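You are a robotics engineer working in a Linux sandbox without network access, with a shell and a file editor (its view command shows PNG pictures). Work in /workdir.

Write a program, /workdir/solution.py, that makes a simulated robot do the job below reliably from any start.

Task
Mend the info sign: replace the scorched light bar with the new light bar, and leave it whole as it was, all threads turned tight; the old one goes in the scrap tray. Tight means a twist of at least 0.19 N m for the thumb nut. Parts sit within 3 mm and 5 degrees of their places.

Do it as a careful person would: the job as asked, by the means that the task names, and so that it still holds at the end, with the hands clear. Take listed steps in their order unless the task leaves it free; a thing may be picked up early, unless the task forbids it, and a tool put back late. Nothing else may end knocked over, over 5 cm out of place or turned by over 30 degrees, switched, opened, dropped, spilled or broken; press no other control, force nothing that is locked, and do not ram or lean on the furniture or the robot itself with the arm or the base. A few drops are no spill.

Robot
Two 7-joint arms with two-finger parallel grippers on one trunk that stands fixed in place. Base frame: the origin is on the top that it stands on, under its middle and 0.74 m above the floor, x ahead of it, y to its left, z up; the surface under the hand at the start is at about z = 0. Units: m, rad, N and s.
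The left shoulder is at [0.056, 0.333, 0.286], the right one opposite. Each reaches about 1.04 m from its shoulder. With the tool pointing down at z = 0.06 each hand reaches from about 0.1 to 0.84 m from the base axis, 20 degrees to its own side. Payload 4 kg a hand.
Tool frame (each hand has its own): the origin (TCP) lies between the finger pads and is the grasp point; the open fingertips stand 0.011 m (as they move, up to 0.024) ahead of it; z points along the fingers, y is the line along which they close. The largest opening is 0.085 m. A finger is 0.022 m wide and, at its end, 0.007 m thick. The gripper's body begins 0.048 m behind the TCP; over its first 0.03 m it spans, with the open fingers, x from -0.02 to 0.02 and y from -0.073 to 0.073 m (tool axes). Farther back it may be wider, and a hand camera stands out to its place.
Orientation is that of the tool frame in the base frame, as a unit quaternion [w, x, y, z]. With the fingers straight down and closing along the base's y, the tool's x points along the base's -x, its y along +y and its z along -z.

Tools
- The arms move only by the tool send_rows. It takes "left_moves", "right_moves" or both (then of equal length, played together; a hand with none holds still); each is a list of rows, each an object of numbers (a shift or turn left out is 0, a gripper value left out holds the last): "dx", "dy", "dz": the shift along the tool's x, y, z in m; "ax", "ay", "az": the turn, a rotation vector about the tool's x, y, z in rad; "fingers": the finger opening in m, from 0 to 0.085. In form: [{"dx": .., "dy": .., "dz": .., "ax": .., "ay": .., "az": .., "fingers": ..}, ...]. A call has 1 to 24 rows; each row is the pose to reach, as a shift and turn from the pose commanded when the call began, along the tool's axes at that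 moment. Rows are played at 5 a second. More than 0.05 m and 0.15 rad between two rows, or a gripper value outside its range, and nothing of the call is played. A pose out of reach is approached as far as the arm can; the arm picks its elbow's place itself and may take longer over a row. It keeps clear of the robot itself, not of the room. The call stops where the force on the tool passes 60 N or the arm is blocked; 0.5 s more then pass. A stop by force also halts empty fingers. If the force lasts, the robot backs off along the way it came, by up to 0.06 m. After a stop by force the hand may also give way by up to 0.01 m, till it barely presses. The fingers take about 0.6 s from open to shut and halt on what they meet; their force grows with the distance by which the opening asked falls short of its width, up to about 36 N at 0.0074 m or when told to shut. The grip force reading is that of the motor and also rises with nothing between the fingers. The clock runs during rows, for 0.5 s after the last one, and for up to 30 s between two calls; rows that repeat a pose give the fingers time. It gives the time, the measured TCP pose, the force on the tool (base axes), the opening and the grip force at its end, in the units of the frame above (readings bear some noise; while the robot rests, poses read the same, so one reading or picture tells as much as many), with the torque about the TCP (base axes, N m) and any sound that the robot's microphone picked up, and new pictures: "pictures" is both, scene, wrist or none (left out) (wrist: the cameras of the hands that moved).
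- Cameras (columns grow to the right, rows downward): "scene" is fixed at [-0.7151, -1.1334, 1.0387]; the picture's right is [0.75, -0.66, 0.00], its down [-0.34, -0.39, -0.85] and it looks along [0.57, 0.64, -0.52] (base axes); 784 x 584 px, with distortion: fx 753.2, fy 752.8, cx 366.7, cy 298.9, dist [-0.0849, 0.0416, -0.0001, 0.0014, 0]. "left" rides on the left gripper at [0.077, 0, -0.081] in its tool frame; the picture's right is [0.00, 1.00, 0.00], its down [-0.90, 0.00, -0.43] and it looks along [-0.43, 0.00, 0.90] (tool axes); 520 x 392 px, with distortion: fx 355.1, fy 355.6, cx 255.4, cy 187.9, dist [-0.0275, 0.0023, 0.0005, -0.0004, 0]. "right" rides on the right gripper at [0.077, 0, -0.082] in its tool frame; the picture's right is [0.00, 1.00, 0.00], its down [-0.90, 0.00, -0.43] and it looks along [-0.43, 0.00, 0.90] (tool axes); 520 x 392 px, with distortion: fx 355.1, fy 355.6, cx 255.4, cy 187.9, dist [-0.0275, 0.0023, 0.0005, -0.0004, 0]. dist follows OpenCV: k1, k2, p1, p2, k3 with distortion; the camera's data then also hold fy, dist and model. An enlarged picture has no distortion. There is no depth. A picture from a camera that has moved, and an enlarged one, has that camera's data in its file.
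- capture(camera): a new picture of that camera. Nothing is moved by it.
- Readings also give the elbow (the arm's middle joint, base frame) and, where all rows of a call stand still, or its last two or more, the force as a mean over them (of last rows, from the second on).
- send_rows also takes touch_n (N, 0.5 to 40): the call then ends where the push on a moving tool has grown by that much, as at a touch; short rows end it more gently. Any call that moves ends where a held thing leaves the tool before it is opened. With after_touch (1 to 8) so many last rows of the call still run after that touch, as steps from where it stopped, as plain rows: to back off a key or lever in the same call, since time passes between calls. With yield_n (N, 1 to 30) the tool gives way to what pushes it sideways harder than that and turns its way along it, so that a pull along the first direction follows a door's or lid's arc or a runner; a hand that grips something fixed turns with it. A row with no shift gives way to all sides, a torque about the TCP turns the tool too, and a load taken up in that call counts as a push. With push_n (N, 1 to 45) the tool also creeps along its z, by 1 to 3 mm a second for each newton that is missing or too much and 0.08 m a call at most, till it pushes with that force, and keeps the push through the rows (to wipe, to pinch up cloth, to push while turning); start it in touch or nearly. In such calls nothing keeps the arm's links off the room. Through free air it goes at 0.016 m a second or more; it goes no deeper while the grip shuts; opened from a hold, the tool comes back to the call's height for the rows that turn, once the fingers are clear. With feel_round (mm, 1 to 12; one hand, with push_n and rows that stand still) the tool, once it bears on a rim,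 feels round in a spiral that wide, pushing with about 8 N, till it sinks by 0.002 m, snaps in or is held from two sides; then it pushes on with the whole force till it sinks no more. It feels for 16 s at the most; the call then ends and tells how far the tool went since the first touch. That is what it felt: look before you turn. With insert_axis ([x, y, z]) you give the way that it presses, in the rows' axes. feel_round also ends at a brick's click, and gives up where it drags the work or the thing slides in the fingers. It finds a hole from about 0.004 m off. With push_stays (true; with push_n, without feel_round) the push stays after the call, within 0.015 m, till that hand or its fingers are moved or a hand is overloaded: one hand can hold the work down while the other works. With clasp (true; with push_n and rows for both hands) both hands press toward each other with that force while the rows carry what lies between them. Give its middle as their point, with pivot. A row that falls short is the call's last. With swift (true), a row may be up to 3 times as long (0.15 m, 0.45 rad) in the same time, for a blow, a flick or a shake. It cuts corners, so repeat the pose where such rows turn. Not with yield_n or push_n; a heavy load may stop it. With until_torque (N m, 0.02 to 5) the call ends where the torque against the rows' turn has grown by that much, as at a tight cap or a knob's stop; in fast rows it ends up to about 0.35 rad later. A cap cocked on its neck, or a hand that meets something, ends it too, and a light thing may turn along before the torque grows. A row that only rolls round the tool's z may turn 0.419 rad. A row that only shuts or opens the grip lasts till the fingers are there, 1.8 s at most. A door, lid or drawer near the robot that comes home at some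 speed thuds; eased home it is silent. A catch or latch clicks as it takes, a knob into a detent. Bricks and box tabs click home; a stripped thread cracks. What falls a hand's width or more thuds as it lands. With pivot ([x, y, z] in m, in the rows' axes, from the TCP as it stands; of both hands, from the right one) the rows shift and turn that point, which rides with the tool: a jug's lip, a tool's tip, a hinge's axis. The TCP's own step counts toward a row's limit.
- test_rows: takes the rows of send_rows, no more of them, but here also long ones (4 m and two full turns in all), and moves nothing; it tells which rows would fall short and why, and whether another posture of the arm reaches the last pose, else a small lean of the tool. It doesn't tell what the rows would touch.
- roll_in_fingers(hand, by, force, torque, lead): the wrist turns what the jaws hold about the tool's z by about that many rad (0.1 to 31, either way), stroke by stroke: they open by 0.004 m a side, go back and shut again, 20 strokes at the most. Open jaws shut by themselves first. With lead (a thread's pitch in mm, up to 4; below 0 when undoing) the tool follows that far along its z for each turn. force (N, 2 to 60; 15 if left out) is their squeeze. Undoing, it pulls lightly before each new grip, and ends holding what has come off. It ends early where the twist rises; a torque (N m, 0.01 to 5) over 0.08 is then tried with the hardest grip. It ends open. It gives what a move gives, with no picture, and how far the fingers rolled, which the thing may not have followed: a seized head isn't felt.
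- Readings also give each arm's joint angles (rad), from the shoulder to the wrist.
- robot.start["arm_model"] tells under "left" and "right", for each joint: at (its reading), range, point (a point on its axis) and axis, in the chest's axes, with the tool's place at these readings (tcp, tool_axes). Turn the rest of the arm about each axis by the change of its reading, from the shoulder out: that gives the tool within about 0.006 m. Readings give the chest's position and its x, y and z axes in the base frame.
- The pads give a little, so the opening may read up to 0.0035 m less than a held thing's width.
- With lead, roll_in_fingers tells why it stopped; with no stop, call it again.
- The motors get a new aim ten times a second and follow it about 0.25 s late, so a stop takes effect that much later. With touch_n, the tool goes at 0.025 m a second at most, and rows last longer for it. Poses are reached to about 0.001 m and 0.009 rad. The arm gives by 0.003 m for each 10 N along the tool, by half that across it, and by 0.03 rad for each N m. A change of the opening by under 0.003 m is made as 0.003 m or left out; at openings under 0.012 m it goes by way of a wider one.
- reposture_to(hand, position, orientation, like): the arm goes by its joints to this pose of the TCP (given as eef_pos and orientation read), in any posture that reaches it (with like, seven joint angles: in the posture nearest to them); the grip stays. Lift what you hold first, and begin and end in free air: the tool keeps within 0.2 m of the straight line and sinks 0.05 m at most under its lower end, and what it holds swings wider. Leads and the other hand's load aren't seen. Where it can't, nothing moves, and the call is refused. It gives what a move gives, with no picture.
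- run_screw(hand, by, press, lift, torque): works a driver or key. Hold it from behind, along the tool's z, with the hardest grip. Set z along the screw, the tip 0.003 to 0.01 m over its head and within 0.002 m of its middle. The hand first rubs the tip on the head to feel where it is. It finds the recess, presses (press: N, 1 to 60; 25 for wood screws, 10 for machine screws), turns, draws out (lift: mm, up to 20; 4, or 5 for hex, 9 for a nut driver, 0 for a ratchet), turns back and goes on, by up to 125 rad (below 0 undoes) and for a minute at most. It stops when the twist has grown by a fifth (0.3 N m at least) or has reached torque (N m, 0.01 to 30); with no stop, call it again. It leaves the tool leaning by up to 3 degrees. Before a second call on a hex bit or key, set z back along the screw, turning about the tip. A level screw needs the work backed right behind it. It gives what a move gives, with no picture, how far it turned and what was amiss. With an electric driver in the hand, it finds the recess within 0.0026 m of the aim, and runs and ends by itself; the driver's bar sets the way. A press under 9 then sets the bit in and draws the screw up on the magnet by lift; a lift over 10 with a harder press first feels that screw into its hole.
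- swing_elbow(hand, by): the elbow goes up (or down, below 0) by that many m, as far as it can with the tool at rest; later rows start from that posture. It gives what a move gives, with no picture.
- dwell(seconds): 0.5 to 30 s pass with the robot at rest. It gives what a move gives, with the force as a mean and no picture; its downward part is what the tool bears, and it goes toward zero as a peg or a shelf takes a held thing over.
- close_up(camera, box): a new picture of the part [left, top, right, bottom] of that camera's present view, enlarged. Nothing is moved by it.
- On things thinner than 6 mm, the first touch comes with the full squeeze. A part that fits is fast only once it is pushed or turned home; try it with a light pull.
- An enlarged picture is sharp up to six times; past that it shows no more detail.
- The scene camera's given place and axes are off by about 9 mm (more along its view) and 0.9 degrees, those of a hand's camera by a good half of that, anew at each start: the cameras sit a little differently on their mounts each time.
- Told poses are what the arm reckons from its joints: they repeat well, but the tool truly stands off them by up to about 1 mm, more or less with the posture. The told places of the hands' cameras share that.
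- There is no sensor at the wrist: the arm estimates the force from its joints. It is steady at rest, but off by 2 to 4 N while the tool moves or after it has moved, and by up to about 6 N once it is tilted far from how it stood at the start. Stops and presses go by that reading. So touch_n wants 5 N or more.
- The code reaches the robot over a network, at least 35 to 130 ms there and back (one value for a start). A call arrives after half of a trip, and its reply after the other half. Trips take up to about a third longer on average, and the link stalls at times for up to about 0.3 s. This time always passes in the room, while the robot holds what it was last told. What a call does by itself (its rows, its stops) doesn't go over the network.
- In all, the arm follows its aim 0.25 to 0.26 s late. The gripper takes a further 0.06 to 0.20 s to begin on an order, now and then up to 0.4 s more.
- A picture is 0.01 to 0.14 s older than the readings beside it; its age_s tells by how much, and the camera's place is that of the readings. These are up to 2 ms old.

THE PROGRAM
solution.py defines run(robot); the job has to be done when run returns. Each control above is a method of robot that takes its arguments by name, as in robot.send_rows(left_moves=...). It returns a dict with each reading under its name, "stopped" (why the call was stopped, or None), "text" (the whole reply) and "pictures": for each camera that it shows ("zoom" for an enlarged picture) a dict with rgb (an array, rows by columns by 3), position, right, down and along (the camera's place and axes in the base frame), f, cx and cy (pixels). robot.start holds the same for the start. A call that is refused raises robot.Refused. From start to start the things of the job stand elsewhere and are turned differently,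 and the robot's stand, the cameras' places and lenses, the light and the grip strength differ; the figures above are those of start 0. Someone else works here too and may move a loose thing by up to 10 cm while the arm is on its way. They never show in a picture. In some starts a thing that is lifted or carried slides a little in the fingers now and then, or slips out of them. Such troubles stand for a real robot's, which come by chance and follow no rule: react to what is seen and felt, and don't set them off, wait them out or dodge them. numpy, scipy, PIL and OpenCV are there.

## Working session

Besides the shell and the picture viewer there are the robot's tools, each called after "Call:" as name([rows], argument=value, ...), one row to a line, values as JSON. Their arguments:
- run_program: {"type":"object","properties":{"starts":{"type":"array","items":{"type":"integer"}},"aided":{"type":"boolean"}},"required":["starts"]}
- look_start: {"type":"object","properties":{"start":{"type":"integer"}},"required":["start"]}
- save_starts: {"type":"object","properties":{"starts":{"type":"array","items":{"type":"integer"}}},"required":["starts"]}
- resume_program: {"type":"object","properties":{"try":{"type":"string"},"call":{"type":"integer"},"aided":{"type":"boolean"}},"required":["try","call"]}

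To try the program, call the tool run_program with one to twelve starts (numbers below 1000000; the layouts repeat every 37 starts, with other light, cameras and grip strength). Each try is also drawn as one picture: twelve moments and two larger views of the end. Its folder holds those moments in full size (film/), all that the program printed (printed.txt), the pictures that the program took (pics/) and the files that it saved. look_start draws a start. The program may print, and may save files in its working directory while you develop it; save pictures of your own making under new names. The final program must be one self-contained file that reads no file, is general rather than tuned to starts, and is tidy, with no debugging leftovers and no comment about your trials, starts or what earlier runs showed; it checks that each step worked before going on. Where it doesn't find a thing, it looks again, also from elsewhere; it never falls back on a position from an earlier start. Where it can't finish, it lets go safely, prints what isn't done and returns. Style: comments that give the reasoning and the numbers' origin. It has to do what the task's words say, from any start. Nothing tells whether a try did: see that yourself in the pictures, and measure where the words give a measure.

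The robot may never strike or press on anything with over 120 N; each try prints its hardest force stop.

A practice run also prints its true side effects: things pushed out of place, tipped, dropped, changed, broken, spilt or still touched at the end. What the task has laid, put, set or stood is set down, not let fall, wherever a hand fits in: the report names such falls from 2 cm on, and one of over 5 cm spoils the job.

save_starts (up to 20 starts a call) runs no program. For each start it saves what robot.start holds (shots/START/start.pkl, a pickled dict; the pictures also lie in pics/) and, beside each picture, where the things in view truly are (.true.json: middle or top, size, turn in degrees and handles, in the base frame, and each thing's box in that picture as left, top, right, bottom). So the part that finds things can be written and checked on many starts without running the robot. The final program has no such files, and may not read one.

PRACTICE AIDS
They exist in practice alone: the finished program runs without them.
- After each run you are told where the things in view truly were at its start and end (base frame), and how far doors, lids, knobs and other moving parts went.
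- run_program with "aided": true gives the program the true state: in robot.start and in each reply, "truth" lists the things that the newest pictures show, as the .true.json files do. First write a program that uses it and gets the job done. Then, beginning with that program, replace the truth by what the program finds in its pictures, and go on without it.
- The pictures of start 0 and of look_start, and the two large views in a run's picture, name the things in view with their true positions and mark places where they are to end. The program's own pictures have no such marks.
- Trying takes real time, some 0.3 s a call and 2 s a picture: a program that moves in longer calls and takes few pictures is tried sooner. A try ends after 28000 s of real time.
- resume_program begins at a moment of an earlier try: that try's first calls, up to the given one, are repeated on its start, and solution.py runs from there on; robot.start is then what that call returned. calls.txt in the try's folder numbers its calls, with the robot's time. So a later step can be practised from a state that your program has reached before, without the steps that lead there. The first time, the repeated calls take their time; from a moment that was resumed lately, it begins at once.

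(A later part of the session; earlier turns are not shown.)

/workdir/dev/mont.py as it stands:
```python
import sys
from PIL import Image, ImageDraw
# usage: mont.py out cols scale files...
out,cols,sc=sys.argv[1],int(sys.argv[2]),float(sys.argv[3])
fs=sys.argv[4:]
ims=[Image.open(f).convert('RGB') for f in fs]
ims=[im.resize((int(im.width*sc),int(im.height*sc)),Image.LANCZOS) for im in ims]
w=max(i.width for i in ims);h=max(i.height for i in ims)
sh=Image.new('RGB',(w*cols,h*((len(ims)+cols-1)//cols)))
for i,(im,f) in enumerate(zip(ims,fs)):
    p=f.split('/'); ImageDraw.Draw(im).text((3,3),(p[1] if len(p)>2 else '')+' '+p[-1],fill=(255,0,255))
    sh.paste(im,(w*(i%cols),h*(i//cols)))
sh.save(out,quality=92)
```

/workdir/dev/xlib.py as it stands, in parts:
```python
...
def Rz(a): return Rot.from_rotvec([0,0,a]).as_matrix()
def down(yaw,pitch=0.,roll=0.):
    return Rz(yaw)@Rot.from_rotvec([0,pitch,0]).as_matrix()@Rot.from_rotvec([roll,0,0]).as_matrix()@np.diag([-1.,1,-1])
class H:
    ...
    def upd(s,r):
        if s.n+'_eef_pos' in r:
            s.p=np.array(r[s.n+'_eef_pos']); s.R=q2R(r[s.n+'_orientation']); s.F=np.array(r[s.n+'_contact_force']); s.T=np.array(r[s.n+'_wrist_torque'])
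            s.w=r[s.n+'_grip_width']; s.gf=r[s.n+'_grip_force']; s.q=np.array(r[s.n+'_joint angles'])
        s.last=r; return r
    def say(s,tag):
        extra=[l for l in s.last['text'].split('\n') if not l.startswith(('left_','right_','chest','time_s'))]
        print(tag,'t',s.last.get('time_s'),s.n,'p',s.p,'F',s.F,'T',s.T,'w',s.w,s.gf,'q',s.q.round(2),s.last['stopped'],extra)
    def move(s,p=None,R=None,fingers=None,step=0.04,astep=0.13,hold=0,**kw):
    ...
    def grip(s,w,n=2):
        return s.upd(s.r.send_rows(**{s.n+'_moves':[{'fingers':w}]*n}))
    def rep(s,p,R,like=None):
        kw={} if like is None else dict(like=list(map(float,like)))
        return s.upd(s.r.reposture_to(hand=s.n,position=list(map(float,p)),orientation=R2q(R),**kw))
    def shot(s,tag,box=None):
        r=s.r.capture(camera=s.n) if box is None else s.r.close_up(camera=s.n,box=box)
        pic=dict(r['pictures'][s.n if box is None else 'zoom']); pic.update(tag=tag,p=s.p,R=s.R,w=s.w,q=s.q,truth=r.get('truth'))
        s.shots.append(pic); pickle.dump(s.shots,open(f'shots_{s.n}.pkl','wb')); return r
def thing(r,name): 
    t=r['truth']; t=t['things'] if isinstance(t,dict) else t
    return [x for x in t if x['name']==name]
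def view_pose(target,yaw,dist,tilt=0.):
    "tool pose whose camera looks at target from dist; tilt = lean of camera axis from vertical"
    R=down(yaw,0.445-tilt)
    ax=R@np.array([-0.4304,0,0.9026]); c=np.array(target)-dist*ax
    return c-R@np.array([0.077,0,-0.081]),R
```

View /workdir/dev/m.jpg

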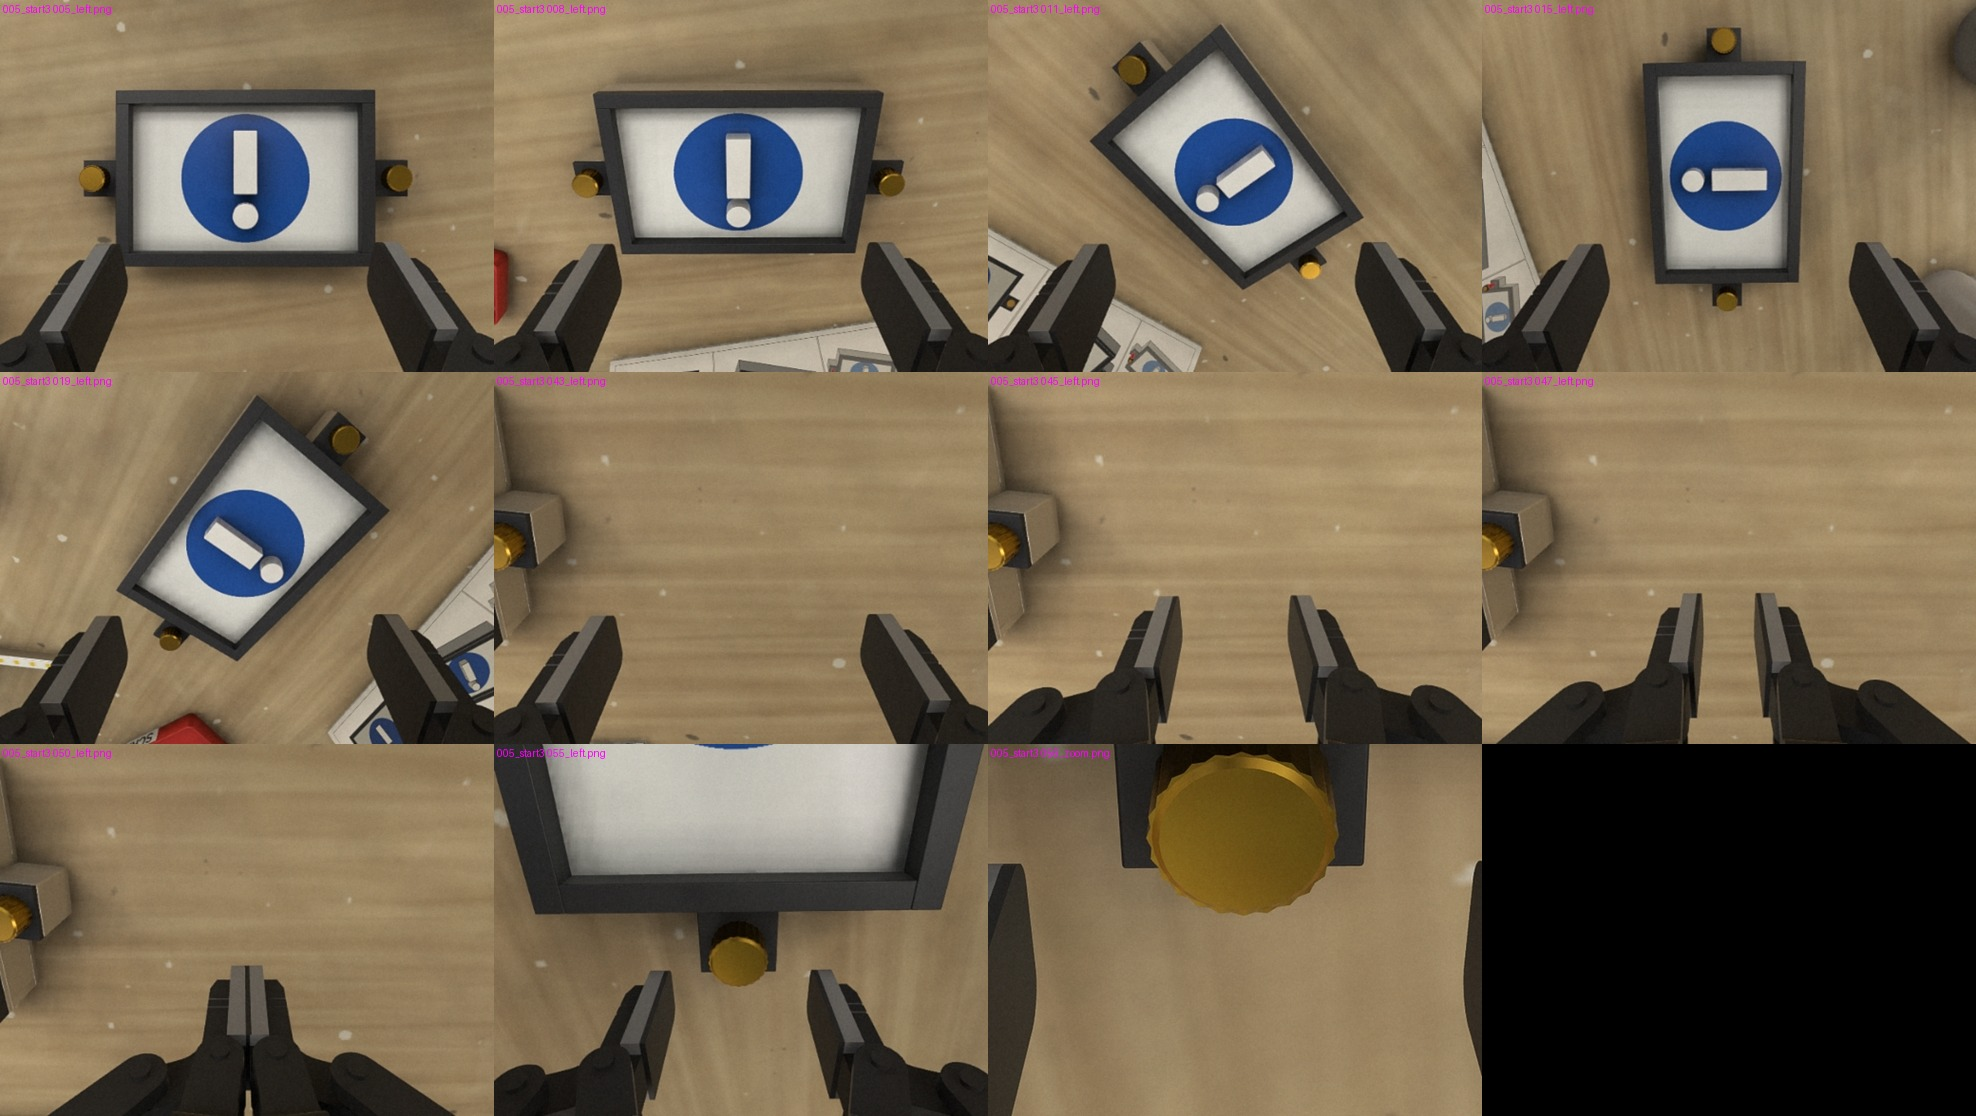

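```bash
cd /workdir; cat > dev/x2.py <<'E'
def run(robot):
    L=H(robot,'left'); Rr=H(robot,'right')
    nuts=[np.array(t['centre']) for t in thing(robot.start,'thumb nut')]
    c=(nuts[0]+nuts[1])/2; ax=nuts[1]-nuts[0]; yaw=np.arctan2(ax[1],ax[0]); print(c,np.degrees(yaw))
    Rr.move([0.35,-0.42,0.33]); 
    y0=yaw+np.pi/2
    for k,n in enumerate(nuts):
        L.move([n[0],n[1],0.13],down(y0+np.pi/2),fingers=0.036)
        L.move([n[0],n[1],0.0785]); L.move([n[0],n[1],0.0785]); L.say('at nut'); L.shot('at nut')
        for i in range(3):
            r=L.upd(robot.roll_in_fingers(hand='left',by=-25 if k else -6.283,force=30,lead=-1.0)); L.say('roll'); r=L.shot('rolled'); print(thing(r,'thumb nut'),thing(r,'sign housing'))
            if 0.02<L.w<0.026: break
        if not 0.02<L.w<0.026: return
        L.move(L.p+[0,0,0.03]); L.say('lifted'); L.shot('lifted');L.shot('liftedz',[175,130,335,250])
        L.move(L.p+[0,0,0.03])
        L.move([0.3+0.06*k,0.38,0.1]); L.move([0.3+0.06*k,0.38,0.045]); L.move([0.3+0.06*k,0.38,0.02],touch_n=6,step=0.003); L.say('down')
        L.grip(0.04); L.move(L.p+[0,0,0.1]); r=L.shot('laid'); print(thing(r,'thumb nut'))
E
sed -i 's/extra=\[l for l in s.last\[.text.\].split(.\\n.) if not l.startswith((/extra=[l for l in s.last["text"].split("\\n") if "joints allow" not in l and not l.startswith(("stopped in",/' dev/xlib.py; grep -n extra= dev/xlib.py; cat dev/xlib.py dev/x2.py > solution.py
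```

```text
19:        extra=[l for l in s.last["text"].split("\n") if "joints allow" not in l and not l.startswith(("stopped in",'left_','right_','chest','time_s'))]
```

Call:
run_program(starts=[3], aided=true)

```text
start 3: the program ran to its end; ended at 115 s after 11 calls; force stops 0; side effects: none; picture: runs/006_start3/film.png
truly, at the start (base frame, m): sign housing middle [0.337, 0.112, 0.027], turned -97.0 degrees; new light bar middle [0.171, -0.212, 0.008], turned -157.0 degrees; sign face middle [0.337, 0.112, 0.047], turned -97.0 degrees; sign frame middle [0.337, 0.112, 0.047], turned -97.0 degrees; thumb nut middle [0.353, 0.257, 0.053], turned -97.0 degrees; thumb nut middle [0.32, -0.032, 0.053], turned -97.0 degrees; scrap top [0.425, -0.32, 0.004], turned -114.0 degrees; scrap tray middle [0.425, -0.32, 0.014], turned -114.0 degrees; repair leaflet middle [0.713, 0.101, 0.133], turned -85.0 degrees
truly, at the end (base frame, m): sign housing middle [0.337, 0.113, 0.027], turned -96.0 degrees; new light bar middle [0.171, -0.212, 0.008], turned -157.0 degrees; sign face middle [0.337, 0.113, 0.047], turned -96.0 degrees; sign frame middle [0.337, 0.113, 0.047], turned -96.0 degrees; thumb nut middle [0.353, 0.257, 0.056], turned -96.0 degrees; thumb nut middle [0.32, -0.031, 0.053], turned -96.0 degrees; scrap top [0.425, -0.32, 0.004], turned -114.0 degrees; scrap tray middle [0.425, -0.32, 0.014], turned -114.0 degrees; repair leaflet middle [0.713, 0.101, 0.133], turned -85.0 degrees
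[0.3365 0.1125 0.053 ] -96.5142102829997
at nut t 7.5 left p [0.3528 0.2567 0.0783] F [ 1.1 -1.2 -2.1] T [0.22 0.2  0.02] w 0.036 0.1 q [-0.04  0.44 -0.35  2.28  0.33  0.47  1.1 ] None []
roll t 35.3 left p [0.3534 0.2563 0.0799] F [ 0.8 -1.  -2.3] T [ 0.22  0.1  -0.04] w 0.0374 0.0 q [ 0.64  0.44  0.52  2.3  -0.45  0.51 -1.21] None ['fingers rolled: -6.283', 'strokes: 3']
[{'name': 'thumb nut', 'centre': [0.353, 0.257, 0.054], 'size': [0.025, 0.025, 0.016], 'yaw': -96.0, 'tilt': 0, 'foot_top_z': [0.046, 0.062]}, {'name': 'thumb nut', 'centre': [0.32, -0.031, 0.053], 'size': [0.025, 0.025, 0.016], 'yaw': -96.0, 'tilt': 0, 'foot_top_z': [0.045, 0.061]}] [{'name': 'sign housing', 'centre': [0.337, 0.113, 0.027], 'size': [0.32, 0.17, 0.054], 'yaw': -96.0, 'tilt': 0, 'foot_top_z': [0.0, 0.054]}]
roll t 75.3 left p [0.3534 0.2568 0.0812] F [ 0.6  0.7 -1.9] T [-0.18  0.01  0.  ] w 0.0374 0.1 q [ 0.63  0.43  0.52  2.29 -0.44  0.52 -1.22] None ['fingers rolled: -6.283', 'strokes: 4']
[{'name': 'thumb nut', 'centre': [0.353, 0.257, 0.055], 'size': [0.025, 0.025, 0.016], 'yaw': -96.0, 'tilt': 0, 'foot_top_z': [0.047, 0.063]}, {'name': 'thumb nut', 'centre': [0.32, -0.031, 0.053], 'size': [0.025, 0.025, 0.016], 'yaw': -96.0, 'tilt': 0, 'foot_top_z': [0.045, 0.061]}] [{'name': 'sign housing', 'centre': [0.337, 0.113, 0.027], 'size': [0.32, 0.17, 0.054], 'yaw': -96.0, 'tilt': 0, 'foot_top_z': [0.0, 0.054]}]
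roll t 115.0 left p [0.3534 0.2563 0.0824] F [-0.3 -0.4 -0.8] T [0.05 0.02 0.03] w 0.0374 0.1 q [ 0.63  0.43  0.51  2.28 -0.43  0.53 -1.23] None ['fingers rolled: -6.283', 'strokes: 4']
[{'name': 'thumb nut', 'centre': [0.353, 0.257, 0.056], 'size': [0.025, 0.025, 0.016], 'yaw': -96.0, 'tilt': 0, 'foot_top_z': [0.048, 0.064]}, {'name': 'thumb nut', 'centre': [0.32, -0.031, 0.053], 'size': [0.025, 0.025, 0.016], 'yaw': -96.0, 'tilt': 0, 'foot_top_z': [0.045, 0.061]}] [{'name': 'sign housing', 'centre': [0.337, 0.113, 0.027], 'size': [0.32, 0.17, 0.054], 'yaw': -96.0, 'tilt': 0, 'foot_top_z': [0.0, 0.054]}]
```

```bash
cd /workdir; cat runs/006_start3/calls.txt; cat > dev/x3.py <<'E'
import time
def run(robot):
    L=H(robot,'left'); Rr=H(robot,'right')
    nuts=[np.array([0.353,0.257]),np.array([0.32,-0.0313])]
    y0=np.radians(-6.4)
    for k,n in enumerate(nuts):
        if k:
            L.move([n[0],n[1],0.13],down(y0+np.pi/2),fingers=0.036)
            L.move([n[0],n[1],0.0785]); L.move([n[0],n[1],0.0785]); L.say('at nut'); L.shot('at nut')
        for i in range(3):
            t=time.time()
            r=L.upd(robot.roll_in_fingers(hand='left',by=-31,force=15,lead=-1.0)); L.say('roll'); print(time.time()-t); r=L.shot('rolled'); print(thing(r,'thumb nut'),thing(r,'sign housing'))
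            if 0.02<L.w<0.026: break
        if not 0.02<L.w<0.026: return
        L.move(L.p+[0,0,0.03]); L.say('lifted'); L.shot('lifted');L.shot('liftedz',[175,130,335,250])
        L.move(L.p+[0,0,0.03])
        L.move([0.3+0.06*k,0.38,0.1]); L.move([0.3+0.06*k,0.38,0.045]); L.move([0.3+0.06*k,0.38,0.02],touch_n=6,step=0.003); L.say('down')
        L.grip(0.04); L.move(L.p+[0,0,0.1]); r=L.shot('laid'); print(thing(r,'thumb nut'))
E
cat dev/xlib.py dev/x3.py > solution.py
```

```text
1 2.9 s send_rows
2 5.8 s send_rows
3 6.8 s send_rows
4 7.5 s send_rows
5 7.6 s capture
6 35.3 s roll_in_fingers
7 35.3 s capture
8 75.3 s roll_in_fingers
9 75.3 s capture
10 115.0 s roll_in_fingers
11 115.0 s capture
```

Call:
resume_program(try="runs/006_start3", call=10, aided=true)

```text
start 3: the program ran to its end; ended at 340 s after 6 calls; force stops 0; side effects: is nut0 is still touched; picture: runs/007_start3/film.png
truly, at the start (base frame, m): sign housing middle [0.337, 0.112, 0.027], turned -97.0 degrees; new light bar middle [0.171, -0.212, 0.008], turned -157.0 degrees; sign face middle [0.337, 0.112, 0.047], turned -97.0 degrees; sign frame middle [0.337, 0.112, 0.047], turned -97.0 degrees; thumb nut middle [0.353, 0.257, 0.053], turned -97.0 degrees; thumb nut middle [0.32, -0.032, 0.053], turned -97.0 degrees; scrap top [0.425, -0.32, 0.004], turned -114.0 degrees; scrap tray middle [0.425, -0.32, 0.014], turned -114.0 degrees; repair leaflet middle [0.713, 0.101, 0.133], turned -85.0 degrees
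truly, at the end (base frame, m): sign housing middle [0.337, 0.113, 0.027], turned -96.0 degrees; new light bar middle [0.171, -0.212, 0.008], turned -157.0 degrees; sign face middle [0.337, 0.113, 0.047], turned -96.0 degrees; sign frame middle [0.337, 0.113, 0.047], turned -96.0 degrees; thumb nut middle [0.352, 0.257, 0.059], turned 35.0 degrees; thumb nut middle [0.321, -0.031, 0.053], turned -96.0 degrees; scrap top [0.425, -0.32, 0.004], turned -114.0 degrees; scrap tray middle [0.425, -0.32, 0.014], turned -114.0 degrees; repair leaflet middle [0.713, 0.101, 0.133], turned -85.0 degrees
roll t 189.8 left p [0.3541 0.2574 0.0848] F [ 0.  -1.9 -1.9] T [0.36 0.   0.  ] w 0.0374 0.1 q [ 1.08  0.68  1.24  2.3  -0.93  0.85 -2.92] None ['fingers rolled: -14.835', 'strokes: 6']
96.52538466453552
[{'name': 'thumb nut', 'centre': [0.353, 0.257, 0.059], 'size': [0.025, 0.025, 0.016], 'yaw': 35.0, 'tilt': 0, 'foot_top_z': [0.051, 0.067]}, {'name': 'thumb nut', 'centre': [0.32, -0.031, 0.053], 'size': [0.025, 0.025, 0.016], 'yaw': -96.0, 'tilt': 0, 'foot_top_z': [0.045, 0.061]}] [{'name': 'sign housing', 'centre': [0.337, 0.113, 0.027], 'size': [0.32, 0.17, 0.054], 'yaw': -96.0, 'tilt': 0, 'foot_top_z': [0.0, 0.054]}]
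roll t 263.3 left p [0.353  0.2562 0.087 ] F [-0.1 -1.2 -2. ] T [ 0.33 -0.05  0.03] w 0.0371 0.0 q [ 0.66  0.42  0.56  2.3  -0.47  0.54 -1.12] it turns too hard, or the strokes slip, at about 0.71 N m ['fingers rolled: -6.493', 'strokes: 7', 'stopped: it turns too hard, or the strokes slip, at about 0.71 N m']
79.66862654685974
[{'name': 'thumb nut', 'centre': [0.353, 0.257, 0.059], 'size': [0.025, 0.025, 0.016], 'yaw': 34.0, 'tilt': 0, 'foot_top_z': [0.051, 0.067]}, {'name': 'thumb nut', 'centre': [0.321, -0.031, 0.053], 'size': [0.025, 0.025, 0.016], 'yaw': -96.0, 'tilt': 0, 'foot_top_z': [0.045, 0.061]}] [{'name': 'sign housing', 'centre': [0.337, 0.113, 0.027], 'size': [0.32, 0.17, 0.054], 'yaw': -96.0, 'tilt': 0, 'foot_top_z': [0.0, 0.054]}]
roll t 339.5 left p [0.3515 0.2573 0.0912] F [-0.6 -2.3 -1.4] T [ 0.29 -0.13 -0.13] w 0.0 34.6 q [ 0.56  0.39  0.42  2.29 -0.33  0.52 -0.72] the grip shut on nothing ['fingers rolled: -6.545', 'strokes: 8', 'stopped: the grip shut on nothing']
88.07556295394897
[{'name': 'thumb nut', 'centre': [0.352, 0.257, 0.059], 'size': [0.025, 0.025, 0.016], 'yaw': 35.0, 'tilt': 0, 'foot_top_z': [0.051, 0.067]}, {'name': 'thumb nut', 'centre': [0.321, -0.031, 0.053], 'size': [0.025, 0.025, 0.016], 'yaw': -96.0, 'tilt': 0, 'foot_top_z': [0.045, 0.061]}] [{'name': 'sign housing', 'centre': [0.337, 0.113, 0.027], 'size': [0.32, 0.17, 0.054], 'yaw': -96.0, 'tilt': 0, 'foot_top_z': [0.0, 0.054]}]
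```

```bash
cd /workdir; ls runs/007_start3/pics runs/006_start3/pics; cat runs/007_start3/calls.txt; python3 dev/mont.py dev/m.jpg 4 0.95 $(ls runs/006_start3/pics/*.png runs/007_start3/pics/*.png| grep -v 000_)
```

```text
runs/006_start3/pics:
000_left.json
000_left.png
000_right.json
000_right.png
000_scene.json
000_scene.png
006_left.json
006_left.png
009_left.json
009_left.png
012_left.json
012_left.png
015_left.json
015_left.png

runs/007_start3/pics:
018_left.json
018_left.png
021_left.json
021_left.png
024_left.json
024_left.png
1 2.9 s send_rows
2 5.8 s send_rows
3 6.8 s send_rows
4 7.5 s send_rows
5 7.6 s capture
6 35.3 s roll_in_fingers
7 35.3 s capture
8 75.3 s roll_in_fingers
9 75.3 s capture
10 115.0 s roll_in_fingers
11 189.8 s roll_in_fingers
12 189.8 s capture
13 263.3 s roll_in_fingers
14 263.4 s capture
15 339.5 s roll_in_fingers
16 339.6 s capture
```

View /workdir/dev/m.jpg

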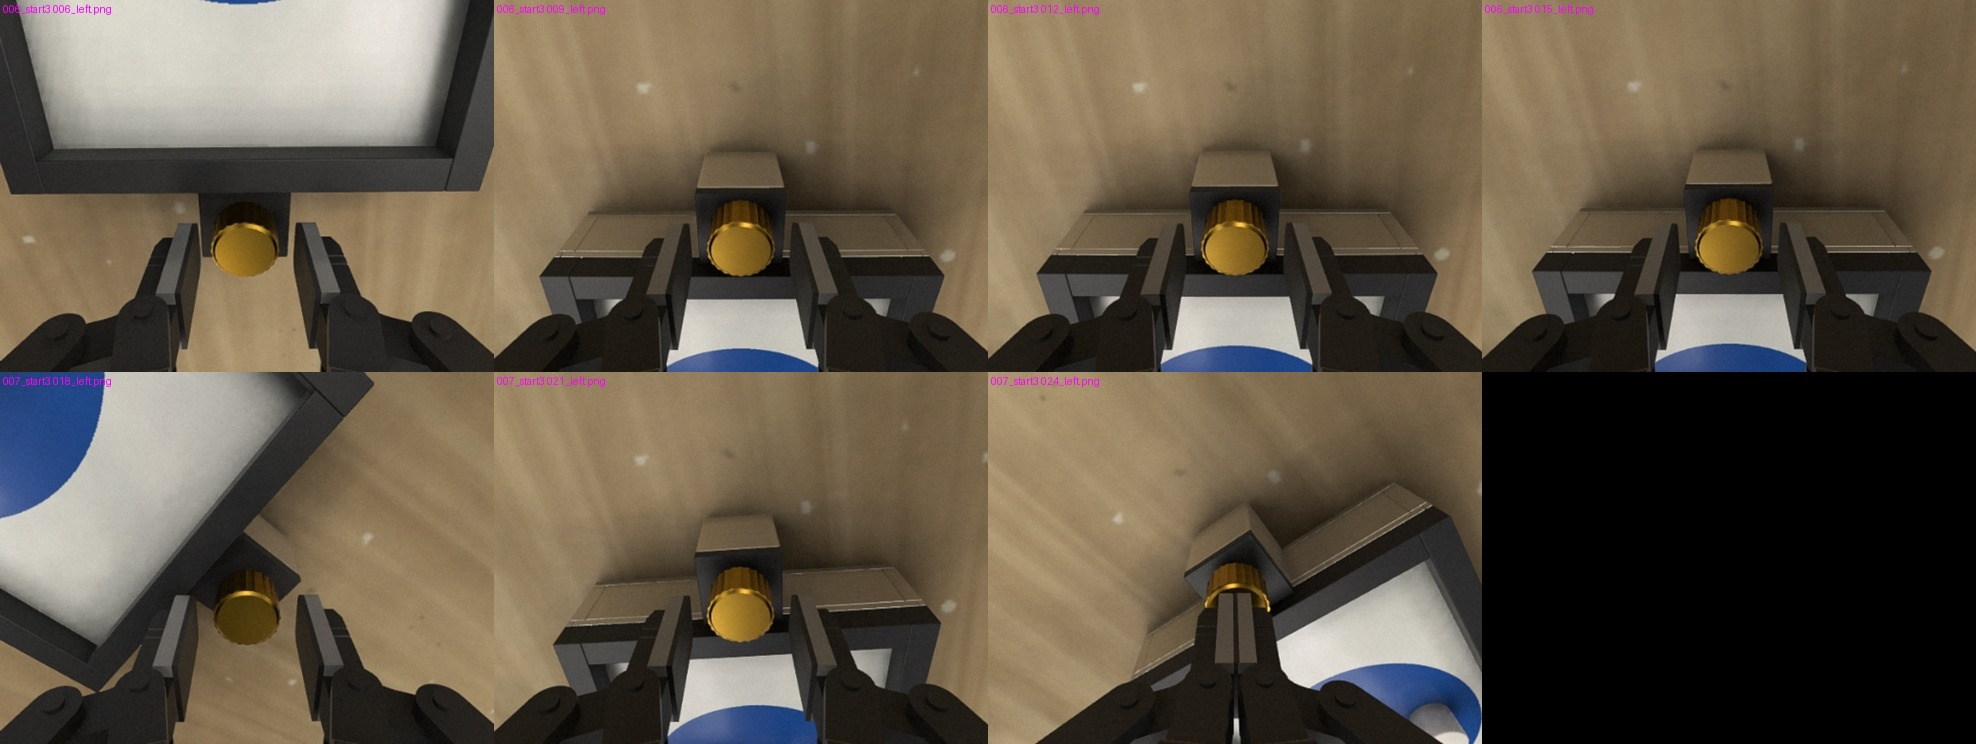

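View /workdir/runs/007_start3/film.png

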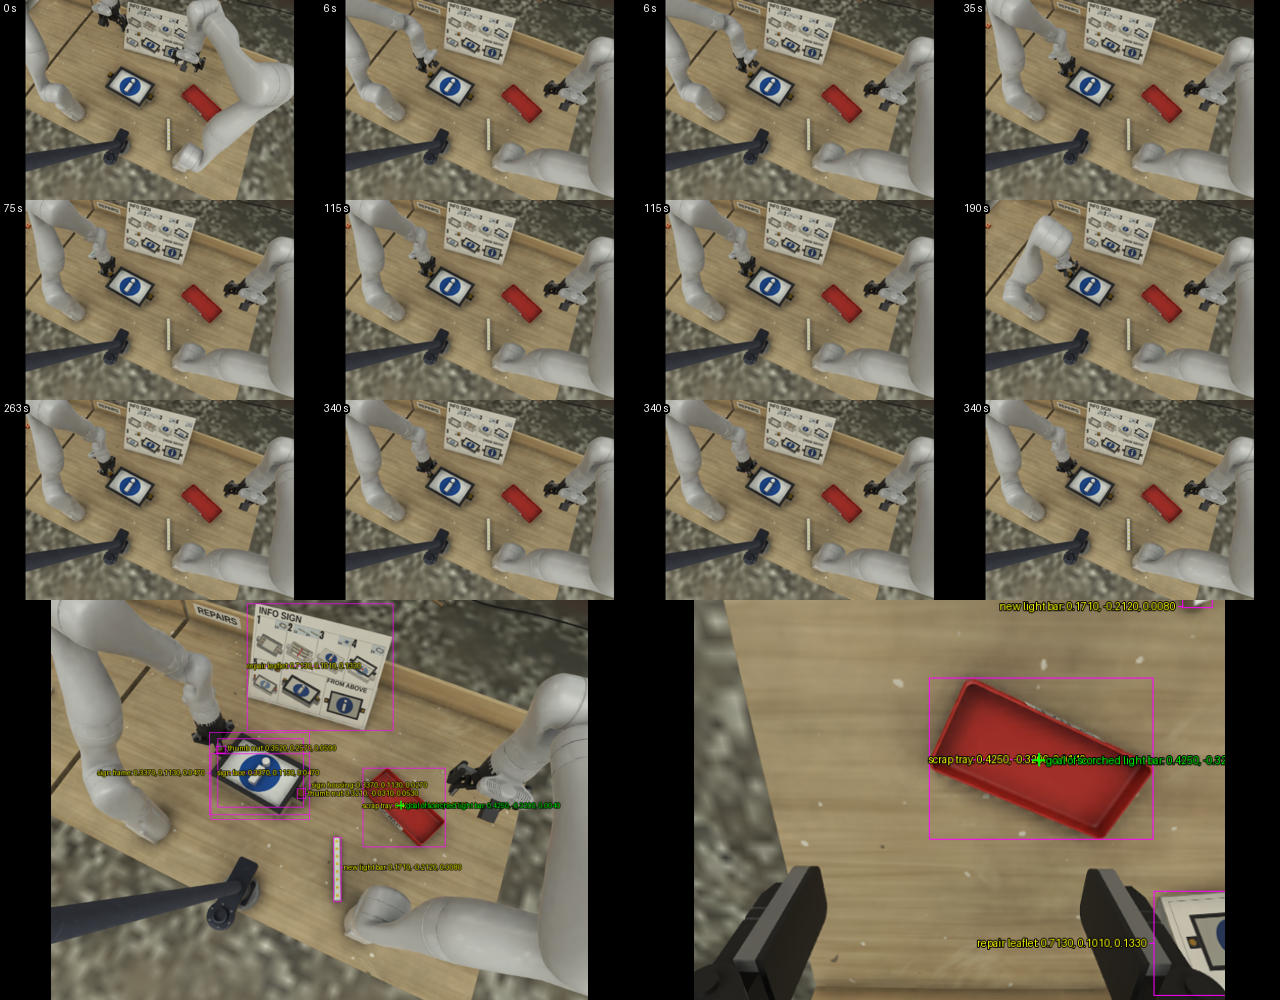

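```bash
cd /workdir; cat > dev/x4.py <<'E'
import time
def nut(h):
    r=h.shot('x'); print('    ',[(t['centre'],t['yaw'],t['tilt']) for t in thing(r,'thumb nut')+thing(r,'sign housing')])
def run(robot):
    L=H(robot,'left')
    L.say('start')
    L.move([0.3528,0.2568,0.081],L.R@Rz(1.5),astep=0.14); L.say('back')
    L.grip(0.0); L.say('grip'); nut(L)
    for i in range(3):
        L.move(L.p+[0,0,0.002]); L.say('pull'); nut(L)
    L.grip(0.034); nut(L)
    L.move([0.3528,0.2568,0.081])
    L.grip(0.0); L.say('grip')
    for i in range(4):
        L.upd(robot.send_rows(left_moves=[{'az':-0.15},{'az':-0.3}])); L.say('turn'); nut(L)
    for i in range(3):
        L.move(L.p+[0,0,0.002]); L.say('pull'); nut(L)
E
cat dev/xlib.py dev/x4.py > solution.py
```

```text
(no output)
```

Call:
resume_program(try="runs/007_start3", call=11, aided=true)

```text
start 3: the program ran to its end; ended at 206 s after 27 calls; force stops 0; side effects: is nut0 is still touched; picture: runs/008_start3/film.png
truly, at the start (base frame, m): sign housing middle [0.337, 0.112, 0.027], turned -97.0 degrees; new light bar middle [0.171, -0.212, 0.008], turned -157.0 degrees; sign face middle [0.337, 0.112, 0.047], turned -97.0 degrees; sign frame middle [0.337, 0.112, 0.047], turned -97.0 degrees; thumb nut middle [0.353, 0.257, 0.053], turned -97.0 degrees; thumb nut middle [0.32, -0.032, 0.053], turned -97.0 degrees; scrap top [0.425, -0.32, 0.004], turned -114.0 degrees; scrap tray middle [0.425, -0.32, 0.014], turned -114.0 degrees; repair leaflet middle [0.713, 0.101, 0.133], turned -85.0 degrees
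truly, at the end (base frame, m): sign housing middle [0.337, 0.113, 0.028], turned -97.0 degrees; new light bar middle [0.171, -0.212, 0.008], turned -157.0 degrees; sign face middle [0.337, 0.112, 0.048], turned -97.0 degrees; sign frame middle [0.337, 0.112, 0.048], turned -97.0 degrees; thumb nut middle [0.353, 0.256, 0.061], turned 103.0 degrees; thumb nut middle [0.32, -0.032, 0.053], turned -96.0 degrees; scrap top [0.425, -0.32, 0.004], turned -114.0 degrees; scrap tray middle [0.425, -0.32, 0.014], turned -114.0 degrees; repair leaflet middle [0.713, 0.101, 0.133], turned -85.0 degrees
  0.61 -1.73] None []
     [([0.352, 0.257, 0.059], 35.0, 0), ([0.32, -0.031, 0.053], -96.0, 0), ([0.336, 0.113, 0.027], -96.0, 0)]
pull t 196.3 left p [0.3527 0.2569 0.0839] F [  0.1  -1.3 -12.7] T [ 0.09 -0.11 -0.03] w 0.0248 42.6 q [ 0.86  0.49  0.83  2.3  -0.67  0.61 -1.74] None []
     [([0.353, 0.256, 0.061], 35.0, 0), ([0.32, -0.032, 0.053], -96.0, 0), ([0.337, 0.113, 0.028], -96.0, 0)]
     [([0.353, 0.257, 0.059], 35.0, 0), ([0.32, -0.031, 0.053], -96.0, 0), ([0.337, 0.113, 0.027], -96.0, 0)]
grip t 200.1 left p [0.3529 0.2574 0.0844] F [-2.3 -2.7 -1. ] T [ 0.07 -0.03 -0.16] w 0.0248 42.9 q [ 0.85  0.49  0.83  2.3  -0.67  0.62 -1.74] None []
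turn t 201.0 left p [0.3527 0.2572 0.0843] F [ 0.5 -1.8 -2.2] T [ 0.12  0.26 -0.02] w 0.0248 43.1 q [ 0.9   0.52  0.92  2.3  -0.73  0.65 -1.96] None []
     [([0.353, 0.257, 0.059], 52.0, 0), ([0.32, -0.031, 0.053], -96.0, 0), ([0.337, 0.113, 0.027], -96.0, 0)]
turn t 202.0 left p [0.3526 0.2571 0.0844] F [-1.7 -2.3 -0.9] T [0.27 0.09 0.  ] w 0.0248 43.2 q [ 0.96  0.55  1.    2.31 -0.78  0.69 -2.21] None []
     [([0.353, 0.257, 0.059], 70.0, 0), ([0.32, -0.031, 0.053], -96.0, 0), ([0.337, 0.113, 0.027], -96.0, 0)]
turn t 203.0 left p [0.3527 0.257  0.0845] F [-4.2 -1.7  1.6] T [ 0.26 -0.23 -0.09] w 0.0248 42.8 q [ 1.    0.59  1.08  2.31 -0.84  0.73 -2.44] None []
     [([0.353, 0.257, 0.059], 86.0, 0), ([0.32, -0.031, 0.053], -96.0, 0), ([0.337, 0.113, 0.027], -96.0, 0)]
turn t 204.0 left p [0.3527 0.257  0.0845] F [-3.9 -2.4  2.5] T [ 0.11 -0.24  0.07] w 0.0248 42.5 q [ 1.04  0.63  1.15  2.31 -0.88  0.78 -2.68] None []
     [([0.353, 0.257, 0.059], 104.0, 0), ([0.32, -0.031, 0.053], -96.0, 0), ([0.337, 0.113, 0.027], -96.0, 0)]
pull t 204.8 left p [0.3527 0.257  0.0845] F [-3.3 -2.5 -3.5] T [ 0.1  -0.24  0.1 ] w 0.0248 43.0 q [ 1.04  0.63  1.15  2.31 -0.88  0.78 -2.68] None []
     [([0.353, 0.257, 0.059], 104.0, 0), ([0.32, -0.031, 0.053], -96.0, 0), ([0.337, 0.113, 0.027], -96.0, 0)]
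pull t 205.6 left p [0.3534 0.2568 0.0846] F [ -1.7  -2.7 -10.8] T [ 0.05 -0.26  0.11] w 0.0248 42.8 q [ 1.04  0.63  1.15  2.3  -0.88  0.78 -2.68] None []
     [([0.353, 0.257, 0.059], 103.0, 0), ([0.32, -0.031, 0.053], -96.0, 0), ([0.337, 0.113, 0.027], -97.0, 0)]
pull t 206.4 left p [0.3534 0.2566 0.0866] F [ -1.   -2.9 -11.8] T [ 0.16 -0.18  0.07] w 0.0248 43.2 q [ 1.05  0.62  1.16  2.3  -0.87  0.79 -2.69] None []
     [([0.353, 0.256, 0.061], 103.0, 0), ([0.32, -0.032, 0.053], -96.0, 0), ([0.337, 0.113, 0.028], -97.0, 0)]
```

```bash
cat /workdir/runs/008*/printed.txt
```

```text
start t 189.8 left p [0.354  0.2575 0.0849] F [ 0.  -1.9 -1.9] T [0.36 0.   0.  ] w 0.0374 0.1 q [ 1.08  0.68  1.24  2.3  -0.93  0.85 -2.92] None ['fingers rolled: -14.835', 'strokes: 6']
back t 192.5 left p [0.353  0.2569 0.0814] F [ 0.3 -1.1 -2.1] T [ 0.12 -0.04  0.  ] w 0.0374 0.0 q [ 0.84  0.5   0.82  2.3  -0.68  0.61 -1.73] None []
grip t 193.9 left p [0.3532 0.257  0.0813] F [ 1.  -0.3 -1.9] T [ 0.13 -0.07 -0.04] w 0.0248 42.6 q [ 0.84  0.5   0.82  2.3  -0.68  0.61 -1.73] None []
     [([0.353, 0.257, 0.059], 35.0, 0), ([0.32, -0.031, 0.053], -96.0, 0), ([0.337, 0.113, 0.027], -96.0, 0)]
pull t 194.7 left p [0.3532 0.257  0.0814] F [ 1.8 -1.  -8.6] T [ 0.1  -0.09 -0.05] w 0.0248 43.0 q [ 0.84  0.5   0.82  2.3  -0.68  0.61 -1.73] None []
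     [([0.353, 0.257, 0.059], 35.0, 0), ([0.32, -0.031, 0.053], -96.0, 0), ([0.337, 0.113, 0.027], -96.0, 0)]
pull t 195.5 left p [0.3526 0.257  0.0816] F [  0.2  -0.4 -11.5] T [ 0.16 -0.07 -0.02] w 0.0248 42.7 q [ 0.84  0.5   0.83  2.3  -0.68  0.61 -1.73] None []
     [([0.352, 0.257, 0.059], 35.0, 0), ([0.32, -0.031, 0.053], -96.0, 0), ([0.336, 0.113, 0.027], -96.0, 0)]
pull t 196.3 left p [0.3527 0.2569 0.0839] F [  0.1  -1.3 -12.7] T [ 0.09 -0.11 -0.03] w 0.0248 42.6 q [ 0.86  0.49  0.83  2.3  -0.67  0.61 -1.74] None []
     [([0.353, 0.256, 0.061], 35.0, 0), ([0.32, -0.032, 0.053], -96.0, 0), ([0.337, 0.113, 0.028], -96.0, 0)]
     [([0.353, 0.257, 0.059], 35.0, 0), ([0.32, -0.031, 0.053], -96.0, 0), ([0.337, 0.113, 0.027], -96.0, 0)]
grip t 200.1 left p [0.3529 0.2574 0.0844] F [-2.3 -2.7 -1. ] T [ 0.07 -0.03 -0.16] w 0.0248 42.9 q [ 0.85  0.49  0.83  2.3  -0.67  0.62 -1.74] None []
turn t 201.0 left p [0.3527 0.2572 0.0843] F [ 0.5 -1.8 -2.2] T [ 0.12  0.26 -0.02] w 0.0248 43.1 q [ 0.9   0.52  0.92  2.3  -0.73  0.65 -1.96] None []
     [([0.353, 0.257, 0.059], 52.0, 0), ([0.32, -0.031, 0.053], -96.0, 0), ([0.337, 0.113, 0.027], -96.0, 0)]
turn t 202.0 left p [0.3526 0.2571 0.0844] F [-1.7 -2.3 -0.9] T [0.27 0.09 0.  ] w 0.0248 43.2 q [ 0.96  0.55  1.    2.31 -0.78  0.69 -2.21] None []
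     [([0.353, 0.257, 0.059], 70.0, 0), ([0.32, -0.031, 0.053], -96.0, 0), ([0.337, 0.113, 0.027], -96.0, 0)]
turn t 203.0 left p [0.3527 0.257  0.0845] F [-4.2 -1.7  1.6] T [ 0.26 -0.23 -0.09] w 0.0248 42.8 q [ 1.    0.59  1.08  2.31 -0.84  0.73 -2.44] None []
     [([0.353, 0.257, 0.059], 86.0, 0), ([0.32, -0.031, 0.053], -96.0, 0), ([0.337, 0.113, 0.027], -96.0, 0)]
turn t 204.0 left p [0.3527 0.257  0.0845] F [-3.9 -2.4  2.5] T [ 0.11 -0.24  0.07] w 0.0248 42.5 q [ 1.04  0.63  1.15  2.31 -0.88  0.78 -2.68] None []
     [([0.353, 0.257, 0.059], 104.0, 0), ([0.32, -0.031, 0.053], -96.0, 0), ([0.337, 0.113, 0.027], -96.0, 0)]
pull t 204.8 left p [0.3527 0.257  0.0845] F [-3.3 -2.5 -3.5] T [ 0.1  -0.24  0.1 ] w 0.0248 43.0 q [ 1.04  0.63  1.15  2.31 -0.88  0.78 -2.68] None []
     [([0.353, 0.257, 0.059], 104.0, 0), ([0.32, -0.031, 0.053], -96.0, 0), ([0.337, 0.113, 0.027], -96.0, 0)]
pull t 205.6 left p [0.3534 0.2568 0.0846] F [ -1.7  -2.7 -10.8] T [ 0.05 -0.26  0.11] w 0.0248 42.8 q [ 1.04  0.63  1.15  2.3  -0.88  0.78 -2.68] None []
     [([0.353, 0.257, 0.059], 103.0, 0), ([0.32, -0.031, 0.053], -96.0, 0), ([0.337, 0.113, 0.027], -97.0, 0)]
pull t 206.4 left p [0.3534 0.2566 0.0866] F [ -1.   -2.9 -11.8] T [ 0.16 -0.18  0.07] w 0.0248 43.2 q [ 1.05  0.62  1.16  2.3  -0.87  0.79 -2.69] None []
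     [([0.353, 0.256, 0.061], 103.0, 0), ([0.32, -0.032, 0.053], -96.0, 0), ([0.337, 0.113, 0.028], -97.0, 0)]
```

```bash
cd /workdir; cat > dev/x5.py <<'E'
import time
def nut(h):
    r=h.shot('x'); print('    ',[(t['centre'],t['yaw'],t['tilt']) for t in thing(r,'thumb nut')+thing(r,'sign housing')])
def spin(h,a,dz=0.,step=0.41,**kw):
    n=int(np.ceil(abs(a)/step))
    return h.upd(h.r.send_rows(**{h.n+'_moves':[{'az':a*i/n,'dz':dz*i/n} for i in range(1,n+1)]},**kw))
def run(robot):
    L=H(robot,'left')
    L.say('start')
    L.move([0.3528,0.2568,0.081])
    for i in range(10):
        spin(L,4.2); L.say('back')
        L.grip(0.0,1); L.say('grip')
        spin(L,-4.2,-0.0008); L.say('turn'); nut(L)
        z=L.p[2]
        L.upd(robot.send_rows(left_moves=[{'dz':-0.0025}])); L.say('pull')
        if L.p[2]-z>0.0015: break
        L.upd(robot.send_rows(left_moves=[{'dz':0.0025}])); L.grip(0.032,1)
    L.move(L.p+[0,0,0.03]); L.say('lifted'); nut(L); L.shot('liftedz',[175,130,335,250])
E
cat dev/xlib.py dev/x5.py > solution.py
```

```text
(no output)
```

Call:
resume_program(try="runs/007_start3", call=11, aided=true)

```text
start 3: the program ran to its end; ended at 201 s after 9 calls; force stops 0; side effects: is nut0 is still touched; picture: runs/009_start3/film.png
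truly, at the start (base frame, m): sign housing middle [0.337, 0.112, 0.027], turned -97.0 degrees; new light bar middle [0.171, -0.212, 0.008], turned -157.0 degrees; sign face middle [0.337, 0.112, 0.047], turned -97.0 degrees; sign frame middle [0.337, 0.112, 0.047], turned -97.0 degrees; thumb nut middle [0.353, 0.257, 0.053], turned -97.0 degrees; thumb nut middle [0.32, -0.032, 0.053], turned -97.0 degrees; scrap top [0.425, -0.32, 0.004], turned -114.0 degrees; scrap tray middle [0.425, -0.32, 0.014], turned -114.0 degrees; repair leaflet middle [0.713, 0.101, 0.133], turned -85.0 degrees
truly, at the end (base frame, m): sign housing middle [0.337, 0.113, 0.027], turned -96.0 degrees; new light bar middle [0.171, -0.212, 0.008], turned -157.0 degrees; sign face middle [0.337, 0.113, 0.047], turned -96.0 degrees; sign frame middle [0.337, 0.113, 0.047], turned -96.0 degrees; thumb nut middle [0.353, 0.257, 0.092], turned -84.0 degrees; thumb nut middle [0.32, -0.032, 0.053], turned -96.0 degrees; scrap top [0.425, -0.32, 0.004], turned -114.0 degrees; scrap tray middle [0.425, -0.32, 0.014], turned -114.0 degrees; repair leaflet middle [0.713, 0.101, 0.133], turned -85.0 degrees
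start t 189.8 left p [0.354  0.2575 0.0849] F [ 0.  -1.9 -1.9] T [0.36 0.   0.  ] w 0.0374 0.1 q [ 1.08  0.68  1.24  2.3  -0.93  0.85 -2.92] None ['fingers rolled: -14.835', 'strokes: 6']
back t 194.3 left p [0.3534 0.2568 0.0815] F [-1.3 -0.6 -2.6] T [ 0.06 -0.05 -0.1 ] w 0.0374 0.0 q [-0.4   0.57 -0.86  2.26  0.75  0.63 -0.55] None []
grip t 195.4 left p [0.3536 0.2569 0.0814] F [-0.9 -0.1 -2.2] T [ 0.03 -0.07 -0.1 ] w 0.0248 42.4 q [-0.4   0.57 -0.86  2.26  0.75  0.63 -0.56] None []
turn t 198.9 left p [0.353  0.2566 0.0825] F [-3.8  1.4 -1.6] T [ 0.24  0.08 -0.03] w 0.0248 42.2 q [ 1.17  1.13  1.71  2.31 -1.15  1.39 -2.61] None []
     [([0.353, 0.256, 0.059], -84.0, 0), ([0.32, -0.032, 0.053], -96.0, 0), ([0.337, 0.113, 0.027], -96.0, 0)]
pull t 199.9 left p [0.353  0.2565 0.084 ] F [-2.8  1.7 -3.1] T [ 0.14  0.17 -0.01] w 0.0248 42.9 q [ 1.17  1.13  1.72  2.31 -1.15  1.39 -2.61] None []
lifted t 200.8 left p [0.3535 0.2567 0.1148] F [ 1.5 -0.8 -2.4] T [-0.02  0.28  0.  ] w 0.0248 42.6 q [ 1.2   1.07  1.78  2.27 -1.05  1.41 -2.65] None []
     [([0.354, 0.257, 0.092], -84.0, 0), ([0.32, -0.032, 0.053], -96.0, 0), ([0.337, 0.113, 0.027], -96.0, 0)]
```

```bash
cat /workdir/runs/009*/printed.txt
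```

```text
start t 189.8 left p [0.354  0.2575 0.0849] F [ 0.  -1.9 -1.9] T [0.36 0.   0.  ] w 0.0374 0.1 q [ 1.08  0.68  1.24  2.3  -0.93  0.85 -2.92] None ['fingers rolled: -14.835', 'strokes: 6']
back t 194.3 left p [0.3534 0.2568 0.0815] F [-1.3 -0.6 -2.6] T [ 0.06 -0.05 -0.1 ] w 0.0374 0.0 q [-0.4   0.57 -0.86  2.26  0.75  0.63 -0.55] None []
grip t 195.4 left p [0.3536 0.2569 0.0814] F [-0.9 -0.1 -2.2] T [ 0.03 -0.07 -0.1 ] w 0.0248 42.4 q [-0.4   0.57 -0.86  2.26  0.75  0.63 -0.56] None []
turn t 198.9 left p [0.353  0.2566 0.0825] F [-3.8  1.4 -1.6] T [ 0.24  0.08 -0.03] w 0.0248 42.2 q [ 1.17  1.13  1.71  2.31 -1.15  1.39 -2.61] None []
     [([0.353, 0.256, 0.059], -84.0, 0), ([0.32, -0.032, 0.053], -96.0, 0), ([0.337, 0.113, 0.027], -96.0, 0)]
pull t 199.9 left p [0.353  0.2565 0.084 ] F [-2.8  1.7 -3.1] T [ 0.14  0.17 -0.01] w 0.0248 42.9 q [ 1.17  1.13  1.72  2.31 -1.15  1.39 -2.61] None []
lifted t 200.8 left p [0.3535 0.2567 0.1148] F [ 1.5 -0.8 -2.4] T [-0.02  0.28  0.  ] w 0.0248 42.6 q [ 1.2   1.07  1.78  2.27 -1.05  1.41 -2.65] None []
     [([0.354, 0.257, 0.092], -84.0, 0), ([0.32, -0.032, 0.053], -96.0, 0), ([0.337, 0.113, 0.027], -96.0, 0)]
```

```bash
cd /workdir; tail -3 runs/009_start3/calls.txt; cat >> dev/xlib.py <<'E'
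def tr(h,*names):
    r=h.shot('x'); print('    ',[(t['name'][-6:],t['centre'],t['yaw'],t['tilt']) for n in names for t in thing(r,n)]); return r
def spin(h,a,dz=0.,step=0.41,**kw):
    n=int(np.ceil(abs(a)/step))
    return h.upd(h.r.send_rows(**{h.n+'_moves':[{'az':a*i/n,'dz':dz*i/n} for i in range(1,n+1)]},**kw))
E
cat > dev/x6.py <<'E'
def run(robot):
    L=H(robot,'left'); y0=np.radians(-6.4)
    def lay(x,y):
        L.move([x,y,0.11]); L.move([x,y,0.042]); L.move([x,y,0.02],touch_n=6,step=0.003); L.say('down')
        L.grip(0.04,1); L.move(L.p+[0,0,0.1]); tr(L,'thumb nut')
    L.move(L.p+[0,0,0.02]); L.rep([0.353,0.257,0.14],down(y0+np.pi/2),like=[-0.47,0.36,-0.89,2.17,0.4,0.78,1.]); L.say('rep')
    L.move([0.353,0.257,0.10]); L.shot('over stud'); L.shot('z',[175,130,335,250])
    lay(0.48,0.33)
    n=[0.3203,-0.0315]
    L.move([n[0],n[1],0.13],down(y0),fingers=0.036)
    L.move([n[0],n[1],0.0785]); L.move([n[0],n[1],0.0785]); L.say('at nut')
    L.grip(0.0,1); L.say('grip')
    for i in range(8):
        spin(L,-0.05); L.say('small')
    tr(L,'thumb nut','sign housing')
    tot=0.4
    for i in range(14):
        spin(L,-3.6,-0.00057); L.say('turn'); tot+=3.6
        if tot>5.3*6.283:
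            z=L.p[2]
            L.upd(robot.send_rows(left_moves=[{'dz':-0.0025}])); L.say('pull %.2f'%(tot/6.283))
            if L.p[2]-z>0.0012: break
            L.upd(robot.send_rows(left_moves=[{'dz':0.0025}]))
        L.grip(0.032,1); spin(L,3.6); L.grip(0.0,1); L.say('grip')
    L.move(L.p+[0,0,0.04]); L.say('lifted'); tr(L,'thumb nut','sign housing')
    L.move(R=down(y0+np.pi/2)); lay(0.48,0.39)
    p,R=view_pose([0.337,0.113,0.045],y0,0.33,0.); L.move(p,R,fingers=0.085); L.shot('nonuts')
E
cat dev/xlib.py dev/x6.py > solution.py
```

```text
18 200.8 s send_rows
19 200.9 s capture
20 200.9 s close_up
```

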